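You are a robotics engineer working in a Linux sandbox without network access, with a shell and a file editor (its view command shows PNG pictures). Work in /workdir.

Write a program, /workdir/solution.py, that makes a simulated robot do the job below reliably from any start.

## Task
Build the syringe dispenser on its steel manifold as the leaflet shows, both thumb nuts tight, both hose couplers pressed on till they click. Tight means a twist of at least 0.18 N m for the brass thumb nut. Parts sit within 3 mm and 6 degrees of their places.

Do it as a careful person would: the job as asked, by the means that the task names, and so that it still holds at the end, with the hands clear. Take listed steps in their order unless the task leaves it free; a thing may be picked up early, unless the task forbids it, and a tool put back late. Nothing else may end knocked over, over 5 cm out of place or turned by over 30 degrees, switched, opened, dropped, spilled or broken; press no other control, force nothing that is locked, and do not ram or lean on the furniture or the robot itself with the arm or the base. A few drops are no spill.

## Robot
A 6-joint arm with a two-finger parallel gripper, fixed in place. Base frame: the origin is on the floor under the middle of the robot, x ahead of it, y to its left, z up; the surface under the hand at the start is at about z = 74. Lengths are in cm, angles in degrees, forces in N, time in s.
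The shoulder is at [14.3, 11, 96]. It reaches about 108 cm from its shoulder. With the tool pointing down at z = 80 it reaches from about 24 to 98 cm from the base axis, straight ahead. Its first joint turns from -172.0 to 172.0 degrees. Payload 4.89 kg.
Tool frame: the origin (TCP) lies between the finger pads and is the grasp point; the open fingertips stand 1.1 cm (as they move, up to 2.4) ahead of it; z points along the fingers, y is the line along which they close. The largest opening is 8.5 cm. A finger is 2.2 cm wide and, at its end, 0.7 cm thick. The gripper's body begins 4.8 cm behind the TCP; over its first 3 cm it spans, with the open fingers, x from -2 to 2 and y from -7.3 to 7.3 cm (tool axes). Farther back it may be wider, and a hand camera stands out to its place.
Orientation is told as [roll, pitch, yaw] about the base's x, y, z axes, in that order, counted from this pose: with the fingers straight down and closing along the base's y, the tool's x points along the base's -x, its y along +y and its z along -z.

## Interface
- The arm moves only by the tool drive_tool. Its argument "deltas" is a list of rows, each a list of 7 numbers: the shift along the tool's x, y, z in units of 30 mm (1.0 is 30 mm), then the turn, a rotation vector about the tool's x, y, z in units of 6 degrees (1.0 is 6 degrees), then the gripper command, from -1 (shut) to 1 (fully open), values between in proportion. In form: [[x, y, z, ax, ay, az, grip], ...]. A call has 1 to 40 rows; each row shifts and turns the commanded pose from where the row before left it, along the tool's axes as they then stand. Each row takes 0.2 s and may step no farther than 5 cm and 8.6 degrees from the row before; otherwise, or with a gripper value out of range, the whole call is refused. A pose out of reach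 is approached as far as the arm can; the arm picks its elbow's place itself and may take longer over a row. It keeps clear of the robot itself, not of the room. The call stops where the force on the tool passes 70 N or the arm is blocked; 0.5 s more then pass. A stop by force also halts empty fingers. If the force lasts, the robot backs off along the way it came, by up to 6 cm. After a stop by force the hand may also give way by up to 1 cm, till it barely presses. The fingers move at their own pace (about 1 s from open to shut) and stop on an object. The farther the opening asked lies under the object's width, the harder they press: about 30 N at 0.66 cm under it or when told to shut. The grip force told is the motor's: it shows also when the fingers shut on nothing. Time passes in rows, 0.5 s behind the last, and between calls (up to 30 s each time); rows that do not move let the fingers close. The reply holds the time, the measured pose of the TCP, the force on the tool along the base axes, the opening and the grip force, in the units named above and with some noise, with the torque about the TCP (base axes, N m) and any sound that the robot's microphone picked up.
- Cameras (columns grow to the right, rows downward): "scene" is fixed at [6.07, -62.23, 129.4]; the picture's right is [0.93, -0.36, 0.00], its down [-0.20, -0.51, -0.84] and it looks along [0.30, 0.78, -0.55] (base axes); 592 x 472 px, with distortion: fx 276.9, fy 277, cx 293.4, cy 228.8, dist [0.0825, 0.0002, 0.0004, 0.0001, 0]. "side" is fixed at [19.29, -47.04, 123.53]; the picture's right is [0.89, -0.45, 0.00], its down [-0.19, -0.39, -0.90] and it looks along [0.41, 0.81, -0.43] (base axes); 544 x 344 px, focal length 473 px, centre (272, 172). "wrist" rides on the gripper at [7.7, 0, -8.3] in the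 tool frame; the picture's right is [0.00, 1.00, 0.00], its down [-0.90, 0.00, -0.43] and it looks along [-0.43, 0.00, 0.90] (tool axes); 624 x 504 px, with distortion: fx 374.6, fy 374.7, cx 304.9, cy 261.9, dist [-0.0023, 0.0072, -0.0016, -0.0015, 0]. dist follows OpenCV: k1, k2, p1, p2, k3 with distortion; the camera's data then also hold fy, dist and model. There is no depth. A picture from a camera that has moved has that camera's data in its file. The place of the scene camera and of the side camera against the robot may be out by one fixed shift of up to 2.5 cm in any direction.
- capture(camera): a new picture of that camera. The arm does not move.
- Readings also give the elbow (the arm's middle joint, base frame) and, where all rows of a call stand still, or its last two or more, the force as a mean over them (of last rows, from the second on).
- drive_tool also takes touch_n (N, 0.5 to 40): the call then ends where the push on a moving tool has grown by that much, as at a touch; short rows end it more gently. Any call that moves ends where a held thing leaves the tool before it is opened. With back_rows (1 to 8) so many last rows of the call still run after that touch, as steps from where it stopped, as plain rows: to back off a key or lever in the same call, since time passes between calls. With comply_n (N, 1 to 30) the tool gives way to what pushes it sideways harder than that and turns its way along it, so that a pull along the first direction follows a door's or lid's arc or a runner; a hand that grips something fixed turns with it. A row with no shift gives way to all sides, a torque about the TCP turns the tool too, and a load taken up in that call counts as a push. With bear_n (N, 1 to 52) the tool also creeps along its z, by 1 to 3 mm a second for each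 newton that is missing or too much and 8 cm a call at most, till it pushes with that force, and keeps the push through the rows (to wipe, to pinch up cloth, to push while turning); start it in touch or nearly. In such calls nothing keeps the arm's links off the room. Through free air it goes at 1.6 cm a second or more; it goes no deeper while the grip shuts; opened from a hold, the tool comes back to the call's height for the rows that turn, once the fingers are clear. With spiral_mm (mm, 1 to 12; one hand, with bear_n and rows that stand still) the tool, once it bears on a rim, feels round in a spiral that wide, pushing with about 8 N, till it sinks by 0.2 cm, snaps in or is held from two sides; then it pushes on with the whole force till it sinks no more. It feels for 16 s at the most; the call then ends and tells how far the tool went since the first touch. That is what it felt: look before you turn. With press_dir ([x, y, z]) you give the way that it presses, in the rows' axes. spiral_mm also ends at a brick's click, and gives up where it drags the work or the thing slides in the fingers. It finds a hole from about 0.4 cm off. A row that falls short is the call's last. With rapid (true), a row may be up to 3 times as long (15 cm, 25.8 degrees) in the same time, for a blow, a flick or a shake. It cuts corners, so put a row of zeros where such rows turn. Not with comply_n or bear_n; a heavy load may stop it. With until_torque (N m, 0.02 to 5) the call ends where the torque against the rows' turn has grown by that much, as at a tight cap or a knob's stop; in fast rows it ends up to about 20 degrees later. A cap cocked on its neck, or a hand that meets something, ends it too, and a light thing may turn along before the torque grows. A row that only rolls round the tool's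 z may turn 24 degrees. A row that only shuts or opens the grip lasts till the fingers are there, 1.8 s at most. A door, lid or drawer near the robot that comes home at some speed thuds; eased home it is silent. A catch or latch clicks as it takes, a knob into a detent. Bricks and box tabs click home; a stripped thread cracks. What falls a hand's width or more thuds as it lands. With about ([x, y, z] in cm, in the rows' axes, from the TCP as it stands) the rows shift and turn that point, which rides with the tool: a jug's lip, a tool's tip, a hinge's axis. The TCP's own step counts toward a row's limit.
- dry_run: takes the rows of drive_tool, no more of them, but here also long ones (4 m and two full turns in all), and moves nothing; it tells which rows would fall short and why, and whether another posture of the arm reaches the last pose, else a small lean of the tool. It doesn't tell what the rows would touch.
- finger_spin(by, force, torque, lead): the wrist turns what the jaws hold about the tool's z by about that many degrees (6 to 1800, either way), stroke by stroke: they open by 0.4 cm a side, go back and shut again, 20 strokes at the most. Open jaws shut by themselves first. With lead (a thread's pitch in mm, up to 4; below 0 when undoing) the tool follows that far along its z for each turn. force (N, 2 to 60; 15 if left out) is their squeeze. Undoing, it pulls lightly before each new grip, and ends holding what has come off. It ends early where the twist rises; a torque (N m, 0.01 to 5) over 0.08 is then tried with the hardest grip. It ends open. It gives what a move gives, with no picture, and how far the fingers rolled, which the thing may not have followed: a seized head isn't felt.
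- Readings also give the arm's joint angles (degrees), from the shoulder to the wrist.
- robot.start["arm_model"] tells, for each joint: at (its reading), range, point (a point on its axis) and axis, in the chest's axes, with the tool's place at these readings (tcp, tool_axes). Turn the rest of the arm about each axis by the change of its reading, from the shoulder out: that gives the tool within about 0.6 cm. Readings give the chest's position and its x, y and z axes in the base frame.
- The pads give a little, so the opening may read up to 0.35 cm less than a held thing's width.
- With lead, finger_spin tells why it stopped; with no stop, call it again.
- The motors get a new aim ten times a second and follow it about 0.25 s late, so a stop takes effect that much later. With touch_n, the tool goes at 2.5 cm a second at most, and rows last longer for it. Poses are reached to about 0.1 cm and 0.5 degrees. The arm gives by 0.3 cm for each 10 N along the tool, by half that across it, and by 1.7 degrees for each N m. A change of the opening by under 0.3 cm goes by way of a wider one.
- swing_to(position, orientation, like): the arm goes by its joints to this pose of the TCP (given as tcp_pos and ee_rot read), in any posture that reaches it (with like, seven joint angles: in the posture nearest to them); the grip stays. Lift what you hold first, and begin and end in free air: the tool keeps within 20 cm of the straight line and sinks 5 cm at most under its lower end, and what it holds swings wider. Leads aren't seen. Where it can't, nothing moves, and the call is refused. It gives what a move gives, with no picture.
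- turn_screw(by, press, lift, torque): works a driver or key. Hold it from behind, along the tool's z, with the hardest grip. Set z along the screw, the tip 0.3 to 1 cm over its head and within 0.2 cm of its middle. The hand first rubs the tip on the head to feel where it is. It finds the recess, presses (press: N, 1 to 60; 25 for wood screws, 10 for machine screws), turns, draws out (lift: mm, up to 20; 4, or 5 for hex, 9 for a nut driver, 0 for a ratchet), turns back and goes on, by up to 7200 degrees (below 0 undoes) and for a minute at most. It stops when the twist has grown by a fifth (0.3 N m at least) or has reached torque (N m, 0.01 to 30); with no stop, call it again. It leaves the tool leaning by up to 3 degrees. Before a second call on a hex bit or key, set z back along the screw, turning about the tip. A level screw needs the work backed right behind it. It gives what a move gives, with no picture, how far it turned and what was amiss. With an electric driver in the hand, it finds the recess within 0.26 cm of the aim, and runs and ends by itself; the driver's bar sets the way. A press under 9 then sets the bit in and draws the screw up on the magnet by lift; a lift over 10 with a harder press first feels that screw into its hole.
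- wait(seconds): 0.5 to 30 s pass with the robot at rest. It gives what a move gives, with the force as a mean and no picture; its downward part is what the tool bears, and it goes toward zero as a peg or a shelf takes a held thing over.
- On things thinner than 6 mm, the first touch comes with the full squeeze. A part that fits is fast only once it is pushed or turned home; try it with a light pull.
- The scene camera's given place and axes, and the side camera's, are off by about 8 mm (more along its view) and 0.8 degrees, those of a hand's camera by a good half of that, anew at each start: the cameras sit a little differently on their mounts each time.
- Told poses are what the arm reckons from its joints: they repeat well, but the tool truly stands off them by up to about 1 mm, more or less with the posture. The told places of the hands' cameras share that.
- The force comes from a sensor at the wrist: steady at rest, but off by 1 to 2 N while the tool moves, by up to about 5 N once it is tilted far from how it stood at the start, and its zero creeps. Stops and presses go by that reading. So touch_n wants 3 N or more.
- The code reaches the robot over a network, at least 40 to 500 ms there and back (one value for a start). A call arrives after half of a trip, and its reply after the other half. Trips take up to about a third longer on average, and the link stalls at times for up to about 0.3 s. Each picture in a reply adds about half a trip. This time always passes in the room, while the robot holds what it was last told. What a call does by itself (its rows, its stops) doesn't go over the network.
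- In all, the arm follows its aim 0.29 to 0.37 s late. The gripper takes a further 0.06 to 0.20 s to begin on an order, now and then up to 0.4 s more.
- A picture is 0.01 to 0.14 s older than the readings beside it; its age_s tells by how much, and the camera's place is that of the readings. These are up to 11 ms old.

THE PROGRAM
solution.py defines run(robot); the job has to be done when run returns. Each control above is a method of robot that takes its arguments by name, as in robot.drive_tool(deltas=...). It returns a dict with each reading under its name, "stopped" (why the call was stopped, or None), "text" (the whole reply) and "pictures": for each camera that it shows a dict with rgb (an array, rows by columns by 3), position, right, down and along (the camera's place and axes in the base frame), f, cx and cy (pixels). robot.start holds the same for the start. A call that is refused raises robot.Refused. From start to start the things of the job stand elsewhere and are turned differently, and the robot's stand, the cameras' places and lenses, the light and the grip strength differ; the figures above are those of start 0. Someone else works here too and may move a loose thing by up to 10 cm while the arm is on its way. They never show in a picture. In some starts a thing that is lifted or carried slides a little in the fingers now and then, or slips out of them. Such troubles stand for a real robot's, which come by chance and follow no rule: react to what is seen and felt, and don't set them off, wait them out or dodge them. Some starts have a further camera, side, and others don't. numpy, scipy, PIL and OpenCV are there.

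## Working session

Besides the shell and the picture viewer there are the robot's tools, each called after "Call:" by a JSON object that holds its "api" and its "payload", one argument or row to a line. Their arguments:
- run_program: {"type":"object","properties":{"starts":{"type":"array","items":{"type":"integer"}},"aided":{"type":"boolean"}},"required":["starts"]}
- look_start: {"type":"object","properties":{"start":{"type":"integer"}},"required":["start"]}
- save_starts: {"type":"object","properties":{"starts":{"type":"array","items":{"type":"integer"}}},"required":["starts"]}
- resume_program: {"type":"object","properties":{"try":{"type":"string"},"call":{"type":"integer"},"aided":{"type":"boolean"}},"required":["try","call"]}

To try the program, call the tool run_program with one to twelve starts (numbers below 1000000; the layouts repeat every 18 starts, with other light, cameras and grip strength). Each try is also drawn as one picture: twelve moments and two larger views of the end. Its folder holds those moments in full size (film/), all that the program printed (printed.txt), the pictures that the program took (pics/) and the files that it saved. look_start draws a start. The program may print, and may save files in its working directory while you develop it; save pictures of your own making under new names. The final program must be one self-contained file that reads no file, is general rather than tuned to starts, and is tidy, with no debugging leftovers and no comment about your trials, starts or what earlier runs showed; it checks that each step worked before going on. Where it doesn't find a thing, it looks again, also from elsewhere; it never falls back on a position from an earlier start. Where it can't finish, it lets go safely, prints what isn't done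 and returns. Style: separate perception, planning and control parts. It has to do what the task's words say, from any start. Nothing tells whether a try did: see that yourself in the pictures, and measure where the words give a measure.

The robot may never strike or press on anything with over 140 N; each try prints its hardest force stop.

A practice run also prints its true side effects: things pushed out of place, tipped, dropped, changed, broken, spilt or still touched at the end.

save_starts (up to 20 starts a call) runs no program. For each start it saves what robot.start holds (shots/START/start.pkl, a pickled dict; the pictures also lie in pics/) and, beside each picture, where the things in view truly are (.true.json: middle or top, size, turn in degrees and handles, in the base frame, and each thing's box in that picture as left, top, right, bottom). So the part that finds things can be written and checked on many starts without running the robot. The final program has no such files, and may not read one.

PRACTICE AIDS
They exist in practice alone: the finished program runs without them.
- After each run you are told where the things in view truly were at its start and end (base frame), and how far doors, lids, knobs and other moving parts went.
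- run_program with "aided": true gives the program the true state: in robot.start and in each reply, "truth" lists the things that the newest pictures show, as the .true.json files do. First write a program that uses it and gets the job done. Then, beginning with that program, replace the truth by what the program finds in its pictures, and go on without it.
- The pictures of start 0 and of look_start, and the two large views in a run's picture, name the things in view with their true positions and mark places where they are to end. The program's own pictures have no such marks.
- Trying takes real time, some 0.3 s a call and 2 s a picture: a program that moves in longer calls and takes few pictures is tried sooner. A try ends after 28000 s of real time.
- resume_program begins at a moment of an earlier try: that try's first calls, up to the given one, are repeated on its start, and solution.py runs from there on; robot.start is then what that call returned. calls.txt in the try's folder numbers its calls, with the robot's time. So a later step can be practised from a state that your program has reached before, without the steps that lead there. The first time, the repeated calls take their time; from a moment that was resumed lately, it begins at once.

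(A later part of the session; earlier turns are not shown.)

```bash
cd /workdir; python3 -c "
import json,glob,pickle
for s in range(18):
    T={}
    cams=[]
    for f in glob.glob(f'shots/{s}/pics/*.true.json'):
        cams.append(f.split('_')[-1].split('.')[0])
        for t in json.load(open(f))['things']:
            T[(t['name'],tuple(t['centre']))]=t
    d=pickle.load(open(f'shots/{s}/start.pkl','rb'))
    print('==',s,cams,d['tcp_pos'],d['ee_rot'],d['chest position'],d['joint angles'])
    for k in sorted(T):
        t=T[k]; print('  ',t['name'],t['centre'],t['size'],t['yaw'],t['tilt'],t['foot_top_z'],{a:b for a,b in t.items() if a not in('name','centre','size','yaw','tilt','foot_top_z','box')})
" | head -400
```

```text
== 0 ['wrist', 'side', 'scene'] [46.59, -14.0, 109.2] [-0.1, 0.0, 0.0] [-0.01, 0.01, 95.99] [-37.2, -11.1, 0.0, 107.5, 96.4, 90.1, -37.1]
   amber barrel [52.2, 49.5, 74.9] [1.8, 1.7, 6.3] -113.0 90 [73.7, 76.0] {}
   amber barrel [60.8, 54.6, 77.2] [1.8, 1.7, 6.3] 147.0 0 [74.0, 80.3] {}
   amber barrel [74.7, 65.2, 77.2] [1.8, 1.7, 6.3] 121.0 0 [74.0, 80.3] {}
   amber barrel [79.4, 38.7, 77.2] [1.8, 1.7, 6.3] -16.0 0 [74.0, 80.3] {}
   clamp plate [64.9, 4.4, 75.9] [21.0, 3.2, 0.6] -78.0 0 [75.6, 76.2] {}
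   dispenser manifold [70.1, 20.9, 79.6] [21.0, 7.2, 11.2] 179.0 0 [74.0, 85.2] {}
   drive bar [58.0, 2.9, 76.1] [13.2, 2.2, 1.0] -78.0 0 [75.6, 76.6] {}
   plunger [73.6, -4.8, 77.8] [1.6, 1.6, 6.7] -96.0 0 [74.5, 81.2] {}
   plunger [74.1, -0.2, 77.8] [1.6, 1.6, 6.7] -96.0 0 [74.5, 81.2] {}
   plunger [74.6, 4.4, 77.8] [1.6, 1.6, 6.7] -96.0 0 [74.5, 81.2] {}
   plunger [75.2, 8.9, 77.8] [1.6, 1.6, 6.7] -96.0 0 [74.5, 81.2] {}
   seal ring [47.4, 51.4, 74.5] [1.9, 1.8, 1.0] 65.0 0 [74.0, 75.0] {}
   seal ring [53.0, 15.0, 74.5] [1.9, 1.8, 1.0] -27.0 0 [74.0, 75.0] {}
   seal ring [56.4, 29.2, 74.5] [1.9, 1.8, 1.0] 107.0 0 [74.0, 75.0] {}
   seal ring [63.3, 75.0, 74.5] [1.9, 1.8, 1.0] 61.0 0 [74.0, 75.0] {}
   spacer sleeve [70.1, 45.7, 78.5] [1.6, 1.5, 6.6] -100.0 0 [75.2, 81.8] {}
== 1 ['wrist', 'side', 'scene'] [32.02, -30.92, 109.64] [-0.1, 0.0, 0.1] [0.0, -0.01, 96.0] [-69.3, -14.9, 0.0, 109.7, 94.8, 90.0, -69.4]
   amber barrel [50.8, 4.8, 77.2] [1.8, 1.7, 6.3] -130.0 0 [74.0, 80.3] {}
   amber barrel [51.1, -0.6, 77.2] [1.8, 1.7, 6.3] 88.0 0 [74.0, 80.3] {}
   amber barrel [53.6, -5.0, 78.3] [1.8, 1.7, 6.3] 131.0 0 [75.2, 81.5] {}
   amber barrel [80.3, 8.4, 77.2] [1.8, 1.7, 6.3] -89.0 0 [74.0, 80.3] {}
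   clamp plate [46.8, -55.7, 75.9] [21.0, 3.2, 0.6] -79.0 0 [75.6, 76.2] {}
   dispenser manifold [59.9, -34.6, 79.6] [21.0, 7.2, 11.2] 71.0 0 [74.0, 85.2] {}
   drive bar [40.0, -57.0, 76.1] [13.2, 2.2, 1.0] -79.0 0 [75.6, 76.6] {}
   plunger [64.8, -65.7, 77.8] [1.6, 1.6, 6.7] -96.0 0 [74.5, 81.2] {}
   plunger [65.2, -61.1, 77.8] [1.6, 1.6, 6.7] -96.0 0 [74.5, 81.2] {}
   plunger [65.7, -56.5, 77.8] [1.6, 1.6, 6.7] -96.0 0 [74.5, 81.2] {}
   plunger [66.1, -51.9, 77.8] [1.6, 1.6, 6.7] -96.0 0 [74.5, 81.2] {}
   seal ring [42.4, -12.8, 74.5] [1.9, 1.8, 1.0] -164.0 0 [74.0, 75.0] {}
   seal ring [48.8, -22.2, 74.5] [1.9, 1.8, 1.0] 82.0 0 [74.0, 75.0] {}
   seal ring [70.5, -39.6, 74.5] [1.9, 1.8, 1.0] -119.0 0 [74.0, 75.0] {}
   seal ring [80.7, 5.8, 74.5] [1.9, 1.8, 1.0] 153.0 0 [74.0, 75.0] {}
   spacer sleeve [52.9, -15.6, 78.5] [1.6, 1.5, 6.6] -83.0 0 [75.2, 81.8] {}
== 2 ['wrist', 'side', 'scene'] [52.76, 23.24, 101.45] [0.0, 0.0, 0.0] [-0.01, -0.01, 96.0] [11.6, 4.6, 0.0, 104.4, 108.9, 90.0, 11.5]
   amber barrel [50.8, 37.7, 77.2] [1.8, 1.7, 6.3] -142.0 0 [74.0, 80.3] {}
   amber barrel [52.4, 43.7, 77.2] [1.8, 1.7, 6.3] -163.0 0 [74.0, 80.3] {}
   amber barrel [66.3, 38.7, 74.9] [1.8, 1.7, 6.3] 87.0 90 [73.6, 76.1] {}
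   amber barrel [80.2, 57.6, 77.2] [1.8, 1.7, 6.3] -56.0 0 [74.0, 80.3] {}
   clamp plate [57.5, 1.9, 75.9] [21.0, 3.2, 0.6] -59.0 0 [75.6, 76.2] {}
   dispenser manifold [71.3, 20.4, 79.6] [21.0, 7.2, 11.2] -91.0 0 [74.0, 85.2] {}
   drive bar [51.5, -1.7, 76.1] [13.2, 2.2, 1.0] -59.0 0 [75.6, 76.6] {}
   plunger [72.6, 0.4, 77.8] [1.6, 1.6, 6.7] -78.0 0 [74.5, 81.2] {}
   plunger [73.5, -4.1, 77.8] [1.6, 1.6, 6.7] -78.0 0 [74.5, 81.2] {}
   plunger [74.5, -8.6, 77.8] [1.6, 1.6, 6.7] -78.0 0 [74.5, 81.2] {}
   plunger [75.4, -13.1, 77.8] [1.6, 1.6, 6.7] -78.0 0 [74.5, 81.2] {}
   seal ring [51.0, 15.8, 74.5] [1.9, 1.8, 1.0] -126.0 0 [74.0, 75.0] {}
   seal ring [58.9, 31.6, 74.5] [1.9, 1.8, 1.0] 177.0 0 [74.0, 75.0] {}
   seal ring [63.3, 17.4, 74.5] [1.9, 1.8, 1.0] -79.0 0 [74.0, 75.0] {}
   seal ring [64.8, 56.4, 74.5] [1.9, 1.8, 1.0] 176.0 0 [74.0, 75.0] {}
   spacer sleeve [72.8, 40.4, 78.5] [1.6, 1.5, 6.6] -90.0 0 [75.2, 81.8] {}
== 3 ['wrist', 'side', 'scene'] [23.49, 56.17, 99.43] [0.0, 0.0, 0.0] [0.01, -0.01, 96.0] [59.5, 14.3, 0.0, 95.9, 110.2, 90.0, 59.5]
   amber barrel [49.4, 31.5, 77.2] [1.8, 1.7, 6.3] -54.0 0 [74.0, 80.3] {}
   amber barrel [50.4, 43.1, 77.2] [1.8, 1.7, 6.3] -44.0 0 [74.0, 80.3] {}
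   amber barrel [65.5, 58.8, 77.2] [1.8, 1.7, 6.3] -46.0 0 [74.0, 80.3] {}
   amber barrel [72.4, 31.9, 77.2] [1.8, 1.7, 6.3] 13.0 0 [74.0, 80.3] {}
   clamp plate [61.5, -5.6, 75.9] [21.0, 3.2, 0.6] -82.0 0 [75.6, 76.2] {}
   dispenser manifold [57.6, 20.0, 79.6] [21.0, 7.2, 11.2] -96.0 0 [74.0, 85.2] {}
   drive bar [54.5, -6.6, 76.1] [13.2, 2.2, 1.0] -82.0 0 [75.6, 76.6] {}
   plunger [72.1, 1.4, 77.8] [1.6, 1.6, 6.7] -77.0 0 [74.5, 81.2] {}
   plunger [73.1, -3.1, 77.8] [1.6, 1.6, 6.7] -77.0 0 [74.5, 81.2] {}
   plunger [74.2, -7.6, 77.8] [1.6, 1.6, 6.7] -77.0 0 [74.5, 81.2] {}
   plunger [75.2, -12.1, 77.8] [1.6, 1.6, 6.7] -77.0 0 [74.5, 81.2] {}
   seal ring [43.9, 41.9, 74.5] [1.9, 1.8, 1.0] -118.0 0 [74.0, 75.0] {}
   seal ring [46.2, 54.5, 74.5] [1.9, 1.8, 1.0] 47.0 0 [74.0, 75.0] {}
   seal ring [54.5, 46.6, 74.5] [1.9, 1.8, 1.0] 114.0 0 [74.0, 75.0] {}
   seal ring [60.4, 45.6, 74.5] [1.9, 1.8, 1.0] -122.0 0 [74.0, 75.0] {}
   spacer sleeve [66.2, 39.7, 78.5] [1.6, 1.5, 6.6] -92.0 0 [75.2, 81.8] {}
== 4 ['wrist', 'side', 'scene'] [64.42, 0.09, 105.25] [0.0, -0.1, 0.0] [0.0, 0.01, 96.01] [-13.2, 11.5, 0.0, 90.5, 102.1, 90.0, -13.2]
   amber barrel [51.4, 35.6, 77.2] [1.8, 1.7, 6.3] -82.0 0 [74.0, 80.3] {}
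   amber barrel [60.6, 29.7, 77.2] [1.8, 1.7, 6.3] 124.0 0 [74.0, 80.3] {}
   amber barrel [65.1, 44.3, 77.2] [1.8, 1.7, 6.3] -86.0 0 [74.0, 80.3] {}
   amber barrel [67.1, 51.0, 77.2] [1.8, 1.7, 6.3] 31.0 0 [74.0, 80.3] {}
   clamp plate [63.1, -15.8, 75.9] [21.0, 3.2, 0.6] -57.0 0 [75.6, 76.2] {}
   dispenser manifold [69.3, 7.1, 79.6] [21.0, 7.2, 11.2] -70.0 0 [74.0, 85.2] {}
   drive bar [57.2, -19.7, 76.1] [13.2, 2.2, 1.0] -57.0 0 [75.6, 76.6] {}
   plunger [77.4, -21.7, 77.8] [1.6, 1.6, 6.7] -94.0 0 [74.5, 81.2] {}
   plunger [77.7, -17.1, 77.8] [1.6, 1.6, 6.7] -94.0 0 [74.5, 81.2] {}
   plunger [78.0, -12.5, 77.8] [1.6, 1.6, 6.7] -94.0 0 [74.5, 81.2] {}
   plunger [78.3, -8.0, 77.8] [1.6, 1.6, 6.7] -94.0 0 [74.5, 81.2] {}
   seal ring [49.6, 36.2, 74.5] [1.9, 1.8, 1.0] 107.0 0 [74.0, 75.0] {}
   seal ring [49.7, 2.2, 74.5] [1.9, 1.8, 1.0] -2.0 0 [74.0, 75.0] {}
   seal ring [59.9, 55.1, 74.5] [1.9, 1.8, 1.0] 9.0 0 [74.0, 75.0] {}
   seal ring [80.4, 18.5, 74.5] [1.9, 1.8, 1.0] -91.0 0 [74.0, 75.0] {}
   spacer sleeve [69.0, 25.0, 78.5] [1.6, 1.5, 6.6] -86.0 0 [75.2, 81.8] {}
== 5 ['wrist', 'side', 'scene'] [55.05, 0.37, 103.9] [0.0, 0.0, 0.0] [0.02, -0.0, 95.99] [-15.4, -0.8, 0.0, 106.2, 105.4, 90.0, -15.5]
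   amber barrel [43.5, 29.1, 75.3] [1.8, 1.7, 6.3] 111.0 101 [73.6, 77.0] {}
   amber barrel [53.2, 49.0, 77.2] [1.8, 1.7, 6.3] -104.0 0 [74.0, 80.3] {}
   amber barrel [61.7, 28.2, 77.2] [1.8, 1.7, 6.3] -168.0 0 [74.0, 80.3] {}
   amber barrel [68.6, 7.8, 77.2] [1.8, 1.7, 6.3] -27.0 0 [74.0, 80.3] {}
   clamp plate [56.3, -16.0, 75.9] [21.0, 3.2, 0.6] -95.0 0 [75.6, 76.2] {}
   dispenser manifold [56.4, 13.5, 79.6] [21.0, 7.2, 11.2] -97.0 0 [74.0, 85.2] {}
   drive bar [49.4, -15.4, 76.1] [13.2, 2.2, 1.0] -95.0 0 [75.6, 76.6] {}
   plunger [64.3, -3.6, 77.8] [1.6, 1.6, 6.7] -77.0 0 [74.5, 81.2] {}
   plunger [65.3, -8.1, 77.8] [1.6, 1.6, 6.7] -77.0 0 [74.5, 81.2] {}
   plunger [66.4, -12.6, 77.8] [1.6, 1.6, 6.7] -77.0 0 [74.5, 81.2] {}
   plunger [67.5, -17.0, 77.8] [1.6, 1.6, 6.7] -77.0 0 [74.5, 81.2] {}
   seal ring [39.5, 29.8, 74.5] [1.9, 1.8, 1.0] 54.0 0 [74.0, 75.0] {}
   seal ring [46.2, 3.9, 74.5] [1.9, 1.8, 1.0] 36.0 0 [74.0, 75.0] {}
   seal ring [53.3, 37.0, 74.5] [1.9, 1.8, 1.0] 90.0 0 [74.0, 75.0] {}
   seal ring [53.8, 44.7, 74.5] [1.9, 1.8, 1.0] -19.0 0 [74.0, 75.0] {}
   spacer sleeve [59.5, 33.5, 78.5] [1.6, 1.5, 6.6] -90.0 0 [75.2, 81.8] {}
== 6 ['wrist', 'side', 'scene'] [55.85, -28.3, 107.03] [0.0, 0.0, 0.0] [0.02, -0.0, 95.99] [-43.1, 9.6, 0.0, 90.2, 99.9, 90.0, -43.1]
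   amber barrel [59.8, 15.9, 77.2] [1.8, 1.7, 6.3] -105.0 0 [74.0, 80.3] {}
   amber barrel [73.2, 53.4, 77.2] [1.8, 1.7, 6.3] 54.0 0 [74.0, 80.3] {}
   amber barrel [76.2, 29.5, 77.2] [1.8, 1.7, 6.3] 38.0 0 [74.0, 80.3] {}
   amber barrel [80.8, 35.0, 77.2] [1.8, 1.7, 6.3] 129.0 0 [74.0, 80.3] {}
   clamp plate [66.5, -15.7, 75.9] [21.0, 3.2, 0.6] -104.0 0 [75.6, 76.2] {}
   dispenser manifold [68.6, 13.3, 79.6] [21.0, 7.2, 11.2] -92.0 0 [74.0, 85.2] {}
   drive bar [59.7, -14.0, 76.1] [13.2, 2.2, 1.0] -104.0 0 [75.6, 76.6] {}
   plunger [76.9, -20.3, 77.8] [1.6, 1.6, 6.7] -101.0 0 [74.5, 81.2] {}
   plunger [77.7, -15.7, 77.8] [1.6, 1.6, 6.7] -101.0 0 [74.5, 81.2] {}
   plunger [78.6, -11.2, 77.8] [1.6, 1.6, 6.7] -101.0 0 [74.5, 81.2] {}
   plunger [79.5, -6.7, 77.8] [1.6, 1.6, 6.7] -101.0 0 [74.5, 81.2] {}
   seal ring [50.7, 2.3, 74.5] [1.9, 1.8, 1.0] 39.0 0 [74.0, 75.0] {}
   seal ring [58.1, 45.1, 74.5] [1.9, 1.8, 1.0] -32.0 0 [74.0, 75.0] {}
   seal ring [61.4, 23.0, 74.5] [1.9, 1.8, 1.0] -143.0 0 [74.0, 75.0] {}
   seal ring [68.4, 50.6, 74.5] [1.9, 1.8, 1.0] 65.0 0 [74.0, 75.0] {}
   spacer sleeve [69.5, 33.5, 78.5] [1.6, 1.5, 6.6] -90.0 0 [75.2, 81.8] {}
== 7 ['wrist', 'side', 'scene'] [45.37, -3.55, 101.72] [-0.1, -0.1, 0.1] [-0.01, -0.01, 96.0] [-24.9, -14.2, 0.0, 121.0, 107.0, 90.0, -25.0]
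   amber barrel [60.5, 26.2, 77.2] [1.8, 1.7, 6.3] -178.0 0 [74.0, 80.3] {}
   amber barrel [68.5, 61.7, 77.2] [1.8, 1.7, 6.3] 76.0 0 [74.0, 80.3] {}
   amber barrel [78.7, 54.5, 78.3] [1.8, 1.7, 6.3] -133.0 0 [75.2, 81.5] {}
   amber barrel [81.5, 62.6, 77.2] [1.8, 1.7, 6.3] 61.0 0 [74.0, 80.3] {}
   clamp plate [61.7, 0.2, 75.9] [21.0, 3.2, 0.6] -98.0 0 [75.6, 76.2] {}
   dispenser manifold [72.8, 26.5, 79.6] [21.0, 7.2, 11.2] -118.0 0 [74.0, 85.2] {}
   drive bar [54.7, 1.1, 76.1] [13.2, 2.2, 1.0] -98.0 0 [75.6, 76.6] {}
   plunger [81.5, -11.6, 77.8] [1.6, 1.6, 6.7] -95.0 0 [74.5, 81.2] {}
   plunger [82.0, -7.0, 77.8] [1.6, 1.6, 6.7] -95.0 0 [74.5, 81.2] {}
   plunger [82.4, -2.5, 77.8] [1.6, 1.6, 6.7] -95.0 0 [74.5, 81.2] {}
   plunger [82.8, 2.1, 77.8] [1.6, 1.6, 6.7] -95.0 0 [74.5, 81.2] {}
   seal ring [54.9, 54.5, 74.5] [1.9, 1.8, 1.0] -78.0 0 [74.0, 75.0] {}
   seal ring [56.2, 14.4, 74.5] [1.9, 1.8, 1.0] -125.0 0 [74.0, 75.0] {}
   seal ring [58.6, 20.6, 74.5] [1.9, 1.8, 1.0] 25.0 0 [74.0, 75.0] {}
   seal ring [65.1, 69.0, 74.5] [1.9, 1.8, 1.0] 55.0 0 [74.0, 75.0] {}
   spacer sleeve [79.6, 42.2, 78.5] [1.6, 1.5, 6.6] -89.0 0 [75.2, 81.8] {}
== 8 ['wrist', 'side', 'scene'] [49.32, -22.03, 105.08] [-0.1, 0.0, 0.0] [-0.0, -0.01, 95.99] [-42.9, -1.9, 0.0, 105.5, 103.6, 90.1, -42.9]
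   amber barrel [57.4, 50.1, 77.2] [1.8, 1.7, 6.3] 175.0 0 [74.0, 80.3] {}
   amber barrel [60.7, 36.4, 77.2] [1.8, 1.7, 6.3] 40.0 0 [74.0, 80.3] {}
   amber barrel [63.5, 59.4, 77.2] [1.8, 1.7, 6.3] -142.0 0 [74.0, 80.3] {}
   amber barrel [70.3, 50.0, 77.2] [1.8, 1.7, 6.3] -60.0 0 [74.0, 80.3] {}
   clamp plate [67.5, -3.3, 75.9] [21.0, 3.2, 0.6] -114.0 0 [75.6, 76.2] {}
   dispenser manifold [73.2, 21.4, 79.6] [21.0, 7.2, 11.2] 1.0 0 [74.0, 85.2] {}
   drive bar [61.1, -0.4, 76.1] [13.2, 2.2, 1.0] -114.0 0 [75.6, 76.6] {}
   plunger [78.0, 6.0, 77.8] [1.6, 1.6, 6.7] -76.0 0 [74.5, 81.2] {}
   plunger [79.1, 1.5, 77.8] [1.6, 1.6, 6.7] -76.0 0 [74.5, 81.2] {}
   plunger [80.1, -3.0, 77.8] [1.6, 1.6, 6.7] -76.0 0 [74.5, 81.2] {}
   plunger [81.2, -7.5, 77.8] [1.6, 1.6, 6.7] -76.0 0 [74.5, 81.2] {}
   seal ring [62.3, 68.6, 74.5] [1.9, 1.8, 1.0] -71.0 0 [74.0, 75.0] {}
   seal ring [62.7, 51.5, 74.5] [1.9, 1.8, 1.0] 70.0 0 [74.0, 75.0] {}
   seal ring [76.9, 40.9, 74.5] [1.9, 1.8, 1.0] -23.0 0 [74.0, 75.0] {}
   seal ring [79.9, 66.6, 74.5] [1.9, 1.8, 1.0] -176.0 0 [74.0, 75.0] {}
   spacer sleeve [75.9, 49.1, 78.5] [1.6, 1.5, 6.6] -89.0 0 [75.2, 81.8] {}
== 9 ['wrist', 'side', 'scene'] [52.16, 20.53, 103.6] [0.0, 0.0, 0.0] [0.02, 0.01, 95.99] [8.6, 1.3, 0.0, 104.5, 105.8, 90.0, 8.6]
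   amber barrel [68.2, 25.2, 77.2] [1.8, 1.7, 6.3] -153.0 0 [74.0, 80.3] {}
   amber barrel [75.3, 52.0, 74.9] [1.8, 1.7, 6.3] 5.0 90 [73.7, 76.0] {}
   amber barrel [85.0, 51.1, 77.2] [1.8, 1.7, 6.3] 38.0 0 [74.0, 80.3] {}
   amber barrel [87.6, 23.5, 78.1] [1.8, 1.7, 6.3] 112.0 0 [75.0, 81.3] {}
   clamp plate [68.9, -9.7, 75.9] [21.0, 3.2, 0.6] -65.0 0 [75.6, 76.2] {}
   dispenser manifold [76.5, 12.6, 79.6] [21.0, 7.2, 11.2] -153.0 0 [74.0, 85.2] {}
   drive bar [62.5, -12.6, 76.1] [13.2, 2.2, 1.0] -65.0 0 [75.6, 76.6] {}
   plunger [84.5, 0.6, 77.8] [1.6, 1.6, 6.7] -88.0 0 [74.5, 81.2] {}
   plunger [84.7, -4.0, 77.8] [1.6, 1.6, 6.7] -88.0 0 [74.5, 81.2] {}
   plunger [84.8, -8.6, 77.8] [1.6, 1.6, 6.7] -88.0 0 [74.5, 81.2] {}
   plunger [85.0, -13.2, 77.8] [1.6, 1.6, 6.7] -88.0 0 [74.5, 81.2] {}
   seal ring [59.0, 12.0, 74.5] [1.9, 1.8, 1.0] -5.0 0 [74.0, 75.0] {}
   seal ring [67.3, 50.1, 74.5] [1.9, 1.8, 1.0] 47.0 0 [74.0, 75.0] {}
   seal ring [87.4, 23.4, 74.5] [1.9, 1.8, 1.0] -163.0 0 [74.0, 75.0] {}
   seal ring [91.1, 53.1, 74.5] [1.9, 1.8, 1.0] 101.0 0 [74.0, 75.0] {}
   spacer sleeve [74.3, 34.0, 78.5] [1.6, 1.5, 6.6] -89.0 0 [75.2, 81.8] {}
== 10 ['wrist', 'side', 'scene'] [55.93, 3.94, 101.88] [0.0, 0.0, 0.0] [-0.01, -0.01, 95.99] [-11.0, 1.4, 0.0, 107.0, 108.5, 90.0, -11.0]
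   amber barrel [60.5, 44.6, 77.2] [1.8, 1.7, 6.3] -68.0 0 [74.0, 80.3] {}
   amber barrel [66.9, 56.3, 77.2] [1.8, 1.7, 6.3] -2.0 0 [74.0, 80.3] {}
   amber barrel [86.0, 59.3, 77.2] [1.8, 1.7, 6.3] 18.0 0 [74.0, 80.3] {}
   amber barrel [89.3, 36.9, 77.2] [1.8, 1.7, 6.3] 48.0 0 [74.0, 80.3] {}
   clamp plate [77.2, -5.9, 75.9] [21.0, 3.2, 0.6] -74.0 0 [75.6, 76.2] {}
   dispenser manifold [72.0, 22.4, 79.6] [21.0, 7.2, 11.2] -80.0 0 [74.0, 85.2] {}
   drive bar [70.5, -7.8, 76.1] [13.2, 2.2, 1.0] -74.0 0 [75.6, 76.6] {}
   plunger [86.1, -12.9, 77.8] [1.6, 1.6, 6.7] -91.0 0 [74.5, 81.2] {}
   plunger [86.2, -8.3, 77.8] [1.6, 1.6, 6.7] -91.0 0 [74.5, 81.2] {}
   plunger [86.3, -3.7, 77.8] [1.6, 1.6, 6.7] -91.0 0 [74.5, 81.2] {}
   plunger [86.4, 0.9, 77.8] [1.6, 1.6, 6.7] -91.0 0 [74.5, 81.2] {}
   seal ring [65.2, 43.8, 74.5] [1.9, 1.8, 1.0] -65.0 0 [74.0, 75.0] {}
   seal ring [66.2, 37.0, 74.5] [1.9, 1.8, 1.0] 29.0 0 [74.0, 75.0] {}
   seal ring [74.4, 38.0, 74.5] [1.9, 1.8, 1.0] -4.0 0 [74.0, 75.0] {}
   seal ring [78.9, 37.7, 74.5] [1.9, 1.8, 1.0] -41.0 0 [74.0, 75.0] {}
   spacer sleeve [79.5, 43.5, 78.5] [1.6, 1.5, 6.6] -90.0 0 [75.2, 81.8] {}
== 11 ['wrist', 'side', 'scene'] [55.63, 6.53, 108.52] [-0.1, 0.0, 0.0] [0.01, 0.01, 96.0] [-8.0, -0.7, 0.0, 99.2, 98.5, 90.1, -8.0]
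   amber barrel [41.8, 38.2, 77.2] [1.8, 1.7, 6.3] 164.0 0 [74.0, 80.3] {}
   amber barrel [50.7, 33.2, 77.2] [1.8, 1.7, 6.3] 30.0 0 [74.0, 80.3] {}
   amber barrel [63.9, 21.9, 77.2] [1.8, 1.7, 6.3] -173.0 0 [74.0, 80.3] {}
   amber barrel [70.4, 20.0, 77.2] [1.8, 1.7, 6.3] -63.0 0 [74.0, 80.3] {}
   clamp plate [47.3, -20.4, 75.9] [21.0, 3.2, 0.6] -111.0 0 [75.6, 76.2] {}
   dispenser manifold [60.5, 7.6, 79.6] [21.0, 7.2, 11.2] -75.0 0 [74.0, 85.2] {}
   drive bar [40.7, -17.9, 76.1] [13.2, 2.2, 1.0] -111.0 0 [75.6, 76.6] {}
   plunger [65.9, -14.6, 77.8] [1.6, 1.6, 6.7] -82.0 0 [74.5, 81.2] {}
   plunger [66.6, -19.1, 77.8] [1.6, 1.6, 6.7] -82.0 0 [74.5, 81.2] {}
   plunger [67.2, -23.7, 77.8] [1.6, 1.6, 6.7] -82.0 0 [74.5, 81.2] {}
   plunger [67.9, -28.2, 77.8] [1.6, 1.6, 6.7] -82.0 0 [74.5, 81.2] {}
   seal ring [47.2, 54.6, 74.5] [1.9, 1.8, 1.0] -52.0 0 [74.0, 75.0] {}
   seal ring [53.4, 48.2, 74.5] [1.9, 1.8, 1.0] -5.0 0 [74.0, 75.0] {}
   seal ring [54.1, 52.9, 74.5] [1.9, 1.8, 1.0] 127.0 0 [74.0, 75.0] {}
   seal ring [71.8, 32.9, 74.5] [1.9, 1.8, 1.0] 165.0 0 [74.0, 75.0] {}
   spacer sleeve [59.5, 28.5, 78.5] [1.6, 1.5, 6.6] -90.0 0 [75.2, 81.8] {}
== 12 ['wrist', 'side', 'scene'] [37.2, 24.02, 101.9] [0.0, 0.0, 0.0] [-0.01, -0.0, 95.99] [17.7, -14.4, 0.0, 120.8, 106.4, 90.0, 17.7]
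   amber barrel [53.7, 26.8, 77.2] [1.8, 1.7, 6.3] -132.0 0 [74.0, 80.3] {}
   amber barrel [54.8, 56.8, 77.2] [1.8, 1.7, 6.3] 86.0 0 [74.0, 80.3] {}
   amber barrel [60.0, 35.0, 78.1] [1.8, 1.7, 6.3] 145.0 0 [75.0, 81.3] {}
   amber barrel [81.8, 47.0, 77.2] [1.8, 1.7, 6.3] -125.0 0 [74.0, 80.3] {}
   clamp plate [66.4, -10.8, 75.9] [21.0, 3.2, 0.6] -87.0 0 [75.6, 76.2] {}
   dispenser manifold [72.8, 17.5, 79.6] [21.0, 7.2, 11.2] -102.0 0 [74.0, 85.2] {}
   drive bar [59.4, -11.2, 76.1] [13.2, 2.2, 1.0] -87.0 0 [75.6, 76.6] {}
   plunger [76.5, -3.6, 77.8] [1.6, 1.6, 6.7] -82.0 0 [74.5, 81.2] {}
   plunger [77.1, -8.2, 77.8] [1.6, 1.6, 6.7] -82.0 0 [74.5, 81.2] {}
   plunger [77.7, -12.8, 77.8] [1.6, 1.6, 6.7] -82.0 0 [74.5, 81.2] {}
   plunger [78.3, -17.3, 77.8] [1.6, 1.6, 6.7] -82.0 0 [74.5, 81.2] {}
   seal ring [49.5, 37.6, 74.5] [1.9, 1.8, 1.0] 46.0 0 [74.0, 75.0] {}
   seal ring [59.4, 6.9, 74.5] [1.9, 1.8, 1.0] 88.0 0 [74.0, 75.0] {}
   seal ring [60.4, 34.7, 74.5] [1.9, 1.8, 1.0] 129.0 0 [74.0, 75.0] {}
   seal ring [64.8, 34.9, 74.5] [1.9, 1.8, 1.0] 79.0 0 [74.0, 75.0] {}
   spacer sleeve [66.5, 41.8, 78.5] [1.6, 1.5, 6.6] -73.0 0 [75.2, 81.8] {}
== 13 ['wrist', 'side', 'scene'] [49.12, 21.69, 106.72] [-0.1, 0.0, 0.0] [-0.03, -0.0, 96.0] [10.6, -2.8, 0.0, 103.9, 101.1, 90.1, 10.7]
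   amber barrel [57.2, 70.0, 77.2] [1.8, 1.7, 6.3] 106.0 0 [74.0, 80.3] {}
   amber barrel [70.3, 65.3, 77.2] [1.8, 1.7, 6.3] -24.0 0 [74.0, 80.3] {}
   amber barrel [74.5, 41.5, 77.2] [1.8, 1.7, 6.3] -69.0 0 [74.0, 80.3] {}
   amber barrel [74.5, 55.9, 77.2] [1.8, 1.7, 6.3] -24.0 0 [74.0, 80.3] {}
   clamp plate [58.8, -1.7, 75.9] [21.0, 3.2, 0.6] -112.0 0 [75.6, 76.2] {}
   dispenser manifold [66.3, 27.0, 79.6] [21.0, 7.2, 11.2] 73.0 0 [74.0, 85.2] {}
   drive bar [52.3, 0.9, 76.1] [13.2, 2.2, 1.0] -112.0 0 [75.6, 76.6] {}
   plunger [69.1, -7.3, 77.8] [1.6, 1.6, 6.7] -92.0 0 [74.5, 81.2] {}
   plunger [69.3, -2.7, 77.8] [1.6, 1.6, 6.7] -92.0 0 [74.5, 81.2] {}
   plunger [69.4, 1.9, 77.8] [1.6, 1.6, 6.7] -92.0 0 [74.5, 81.2] {}
   plunger [69.6, 6.5, 77.8] [1.6, 1.6, 6.7] -92.0 0 [74.5, 81.2] {}
   seal ring [47.6, 29.7, 74.5] [1.9, 1.8, 1.0] -9.0 0 [74.0, 75.0] {}
   seal ring [49.2, 38.4, 74.5] [1.9, 1.8, 1.0] 10.0 0 [74.0, 75.0] {}
   seal ring [50.3, 61.3, 74.5] [1.9, 1.8, 1.0] -82.0 0 [74.0, 75.0] {}
   seal ring [56.8, 41.2, 74.5] [1.9, 1.8, 1.0] -75.0 0 [74.0, 75.0] {}
   spacer sleeve [63.8, 48.1, 78.5] [1.6, 1.5, 6.6] -96.0 0 [75.2, 81.8] {}
== 14 ['wrist', 'side', 'scene'] [53.01, 18.21, 102.15] [0.0, -0.1, 0.0] [0.01, -0.01, 96.0] [5.7, 1.7, 0.0, 106.3, 108.1, 90.0, 5.8]
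   amber barrel [46.8, 36.8, 77.2] [1.8, 1.7, 6.3] -28.0 0 [74.0, 80.3] {}
   amber barrel [68.2, 29.9, 74.9] [1.8, 1.7, 6.3] 72.0 90 [73.6, 76.1] {}
   amber barrel [71.3, 46.1, 74.9] [1.8, 1.7, 6.3] -53.0 90 [73.6, 76.1] {}
   amber barrel [74.7, 46.5, 77.2] [1.8, 1.7, 6.3] -121.0 0 [74.0, 80.3] {}
   clamp plate [55.5, -17.3, 75.9] [21.0, 3.2, 0.6] -86.0 0 [75.6, 76.2] {}
   dispenser manifold [62.9, 11.0, 79.6] [21.0, 7.2, 11.2] -107.0 0 [74.0, 85.2] {}
   drive bar [48.5, -17.8, 76.1] [13.2, 2.2, 1.0] -86.0 0 [75.6, 76.6] {}
   plunger [64.3, -18.7, 77.8] [1.6, 1.6, 6.7] -103.0 0 [74.5, 81.2] {}
   plunger [65.3, -14.2, 77.8] [1.6, 1.6, 6.7] -103.0 0 [74.5, 81.2] {}
   plunger [66.3, -9.8, 77.8] [1.6, 1.6, 6.7] -103.0 0 [74.5, 81.2] {}
   plunger [67.4, -5.3, 77.8] [1.6, 1.6, 6.7] -103.0 0 [74.5, 81.2] {}
   seal ring [41.1, 54.4, 74.5] [1.9, 1.8, 1.0] 139.0 0 [74.0, 75.0] {}
   seal ring [44.7, 42.6, 74.5] [1.9, 1.8, 1.0] 44.0 0 [74.0, 75.0] {}
   seal ring [61.5, 51.9, 74.5] [1.9, 1.8, 1.0] 44.0 0 [74.0, 75.0] {}
   seal ring [71.9, 30.5, 74.5] [1.9, 1.8, 1.0] 31.0 0 [74.0, 75.0] {}
   spacer sleeve [55.9, 33.8, 78.5] [1.6, 1.5, 6.6] -109.0 0 [75.2, 81.8] {}
== 15 ['wrist', 'side', 'scene'] [50.49, -6.39, 100.15] [-0.1, 0.1, -0.1] [-0.0, -0.01, 96.0] [-25.5, -5.0, 0.0, 115.9, 110.9, 90.1, -25.4]
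   amber barrel [71.0, 49.5, 77.2] [1.8, 1.7, 6.3] 101.0 0 [74.0, 80.3] {}
   amber barrel [71.3, 28.9, 77.2] [1.8, 1.7, 6.3] 15.0 0 [74.0, 80.3] {}
   amber barrel [83.8, 30.1, 77.2] [1.8, 1.7, 6.3] -121.0 0 [74.0, 80.3] {}
   amber barrel [86.7, 34.1, 77.2] [1.8, 1.7, 6.3] -88.0 0 [74.0, 80.3] {}
   clamp plate [67.5, -15.8, 75.9] [21.0, 3.2, 0.6] -77.0 0 [75.6, 76.2] {}
   dispenser manifold [71.2, 15.2, 79.6] [21.0, 7.2, 11.2] -81.0 0 [74.0, 85.2] {}
   drive bar [60.7, -17.3, 76.1] [13.2, 2.2, 1.0] -77.0 0 [75.6, 76.6] {}
   plunger [79.1, -9.4, 77.8] [1.6, 1.6, 6.7] -81.0 0 [74.5, 81.2] {}
   plunger [79.8, -14.0, 77.8] [1.6, 1.6, 6.7] -81.0 0 [74.5, 81.2] {}
   plunger [80.5, -18.5, 77.8] [1.6, 1.6, 6.7] -81.0 0 [74.5, 81.2] {}
   plunger [81.2, -23.1, 77.8] [1.6, 1.6, 6.7] -81.0 0 [74.5, 81.2] {}
   seal ring [58.1, 29.0, 74.5] [1.9, 1.8, 1.0] -146.0 0 [74.0, 75.0] {}
   seal ring [65.7, 40.8, 74.5] [1.9, 1.8, 1.0] 153.0 0 [74.0, 75.0] {}
   seal ring [80.3, 21.4, 74.5] [1.9, 1.8, 1.0] -76.0 0 [74.0, 75.0] {}
   seal ring [81.1, 11.0, 74.5] [1.9, 1.8, 1.0] 166.0 0 [74.0, 75.0] {}
   spacer sleeve [74.5, 33.5, 78.5] [1.6, 1.5, 6.6] -90.0 0 [75.2, 81.8] {}
== 16 ['wrist', 'side', 'scene'] [42.92, -11.89, 106.79] [0.0, 0.0, 0.0] [-0.01, -0.01, 95.99] [-38.0, -16.9, 0.0, 115.3, 98.3, 90.0, -38.1]
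   amber barrel [67.7, 20.7, 77.2] [1.8, 1.7, 6.3] -121.0 0 [74.0, 80.3] {}
   amber barrel [80.5, 48.9, 78.3] [1.8, 1.7, 6.3] 113.0 0 [75.2, 81.5] {}
   amber barrel [83.2, 64.1, 77.2] [1.8, 1.7, 6.3] 158.0 0 [74.0, 80.3] {}
   amber barrel [84.7, 45.7, 77.2] [1.8, 1.7, 6.3] -86.0 0 [74.0, 80.3] {}
   clamp plate [71.9, -2.4, 75.9] [21.0, 3.2, 0.6] -88.0 0 [75.6, 76.2] {}
   dispenser manifold [53.7, 14.0, 79.6] [21.0, 7.2, 11.2] -86.0 0 [74.0, 85.2] {}
   drive bar [64.9, -2.6, 76.1] [13.2, 2.2, 1.0] -88.0 0 [75.6, 76.6] {}
   plunger [79.8, 11.9, 77.8] [1.6, 1.6, 6.7] -85.0 0 [74.5, 81.2] {}
   plunger [80.2, 7.3, 77.8] [1.6, 1.6, 6.7] -85.0 0 [74.5, 81.2] {}
   plunger [80.6, 2.7, 77.8] [1.6, 1.6, 6.7] -85.0 0 [74.5, 81.2] {}
   plunger [81.0, -1.9, 77.8] [1.6, 1.6, 6.7] -85.0 0 [74.5, 81.2] {}
   seal ring [53.9, 48.5, 74.5] [1.9, 1.8, 1.0] 17.0 0 [74.0, 75.0] {}
   seal ring [54.7, 43.0, 74.5] [1.9, 1.8, 1.0] 179.0 0 [74.0, 75.0] {}
   seal ring [69.8, 65.6, 74.5] [1.9, 1.8, 1.0] 95.0 0 [74.0, 75.0] {}
   seal ring [76.4, 33.1, 74.5] [1.9, 1.8, 1.0] 148.0 0 [74.0, 75.0] {}
   spacer sleeve [74.5, 43.5, 78.5] [1.6, 1.5, 6.6] -90.0 0 [75.2, 81.8] {}
== 17 ['wrist', 'side', 'scene'] [37.33, 22.93, 107.51] [0.0, -0.1, 0.0] [0.01, 0.01, 96.01] [16.0, -17.1, 0.0, 114.3, 97.3, 90.0, 16.0]
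   amber barrel [52.4, 46.2, 77.2] [1.8, 1.7, 6.3] 112.0 0 [74.0, 80.3] {}
   amber barrel [54.9, 56.7, 77.2] [1.8, 1.7, 6.3] 127.0 0 [74.0, 80.3] {}
   amber barrel [59.5, 30.2, 77.2] [1.8, 1.7, 6.3] 178.0 0 [74.0, 80.3] {}
   amber barrel [81.7, 29.5, 77.2] [1.8, 1.7, 6.3] -72.0 0 [74.0, 80.3] {}
   clamp plate [61.8, 3.7, 75.9] [21.0, 3.2, 0.6] -68.0 0 [75.6, 76.2] {}
   dispenser manifold [69.0, 29.8, 79.6] [21.0, 7.2, 11.2] -92.0 0 [74.0, 85.2] {}
   drive bar [55.4, 1.1, 76.1] [13.2, 2.2, 1.0] -68.0 0 [75.6, 76.6] {}
   plunger [77.5, 2.3, 77.8] [1.6, 1.6, 6.7] -94.0 0 [74.5, 81.2] {}
   plunger [77.8, 6.9, 77.8] [1.6, 1.6, 6.7] -94.0 0 [74.5, 81.2] {}
   plunger [78.2, 11.5, 77.8] [1.6, 1.6, 6.7] -94.0 0 [74.5, 81.2] {}
   plunger [78.5, 16.1, 77.8] [1.6, 1.6, 6.7] -94.0 0 [74.5, 81.2] {}
   seal ring [47.7, 43.9, 74.5] [1.9, 1.8, 1.0] 109.0 0 [74.0, 75.0] {}
   seal ring [51.8, 43.8, 74.5] [1.9, 1.8, 1.0] 15.0 0 [74.0, 75.0] {}
   seal ring [59.2, 33.9, 74.5] [1.9, 1.8, 1.0] -133.0 0 [74.0, 75.0] {}
   seal ring [76.1, 75.5, 74.5] [1.9, 1.8, 1.0] -168.0 0 [74.0, 75.0] {}
   spacer sleeve [71.5, 47.0, 78.5] [1.6, 1.5, 6.6] -99.0 0 [75.2, 81.8] {}
```

```bash
cd /workdir; python3 -c "
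import cv2,numpy as np
for cam in ['side','wrist','scene']:
    ims=[cv2.imread(f'shots/{s}/pics/000_{cam}.png') for s in range(18)]
    print([i.shape[:2] for i in ims])
    ims=[cv2.resize(i,(600,420)) for i in ims]
    for k in range(2):
        g=np.vstack([np.hstack(ims[k*9+r*3:k*9+r*3+3]) for r in range(3)])
        cv2.imwrite(f'/tmp/m_{cam}{k}.png',g)
"
```

```text
[(344, 544), (344, 544), (344, 544), (344, 544), (344, 544), (344, 544), (344, 544), (344, 544), (344, 544), (344, 544), (344, 544), (344, 544), (344, 544), (344, 544), (344, 544), (344, 544), (344, 544), (344, 544)]
[(504, 624), (504, 624), (504, 624), (504, 624), (504, 624), (504, 624), (504, 624), (504, 624), (504, 624), (504, 624), (504, 624), (504, 624), (504, 624), (504, 624), (504, 624), (504, 624), (504, 624), (504, 624)]
[(472, 592), (472, 592), (472, 592), (472, 592), (472, 592), (472, 592), (472, 592), (472, 592), (472, 592), (472, 592), (472, 592), (472, 592), (472, 592), (472, 592), (472, 592), (472, 592), (472, 592), (472, 592)]
```

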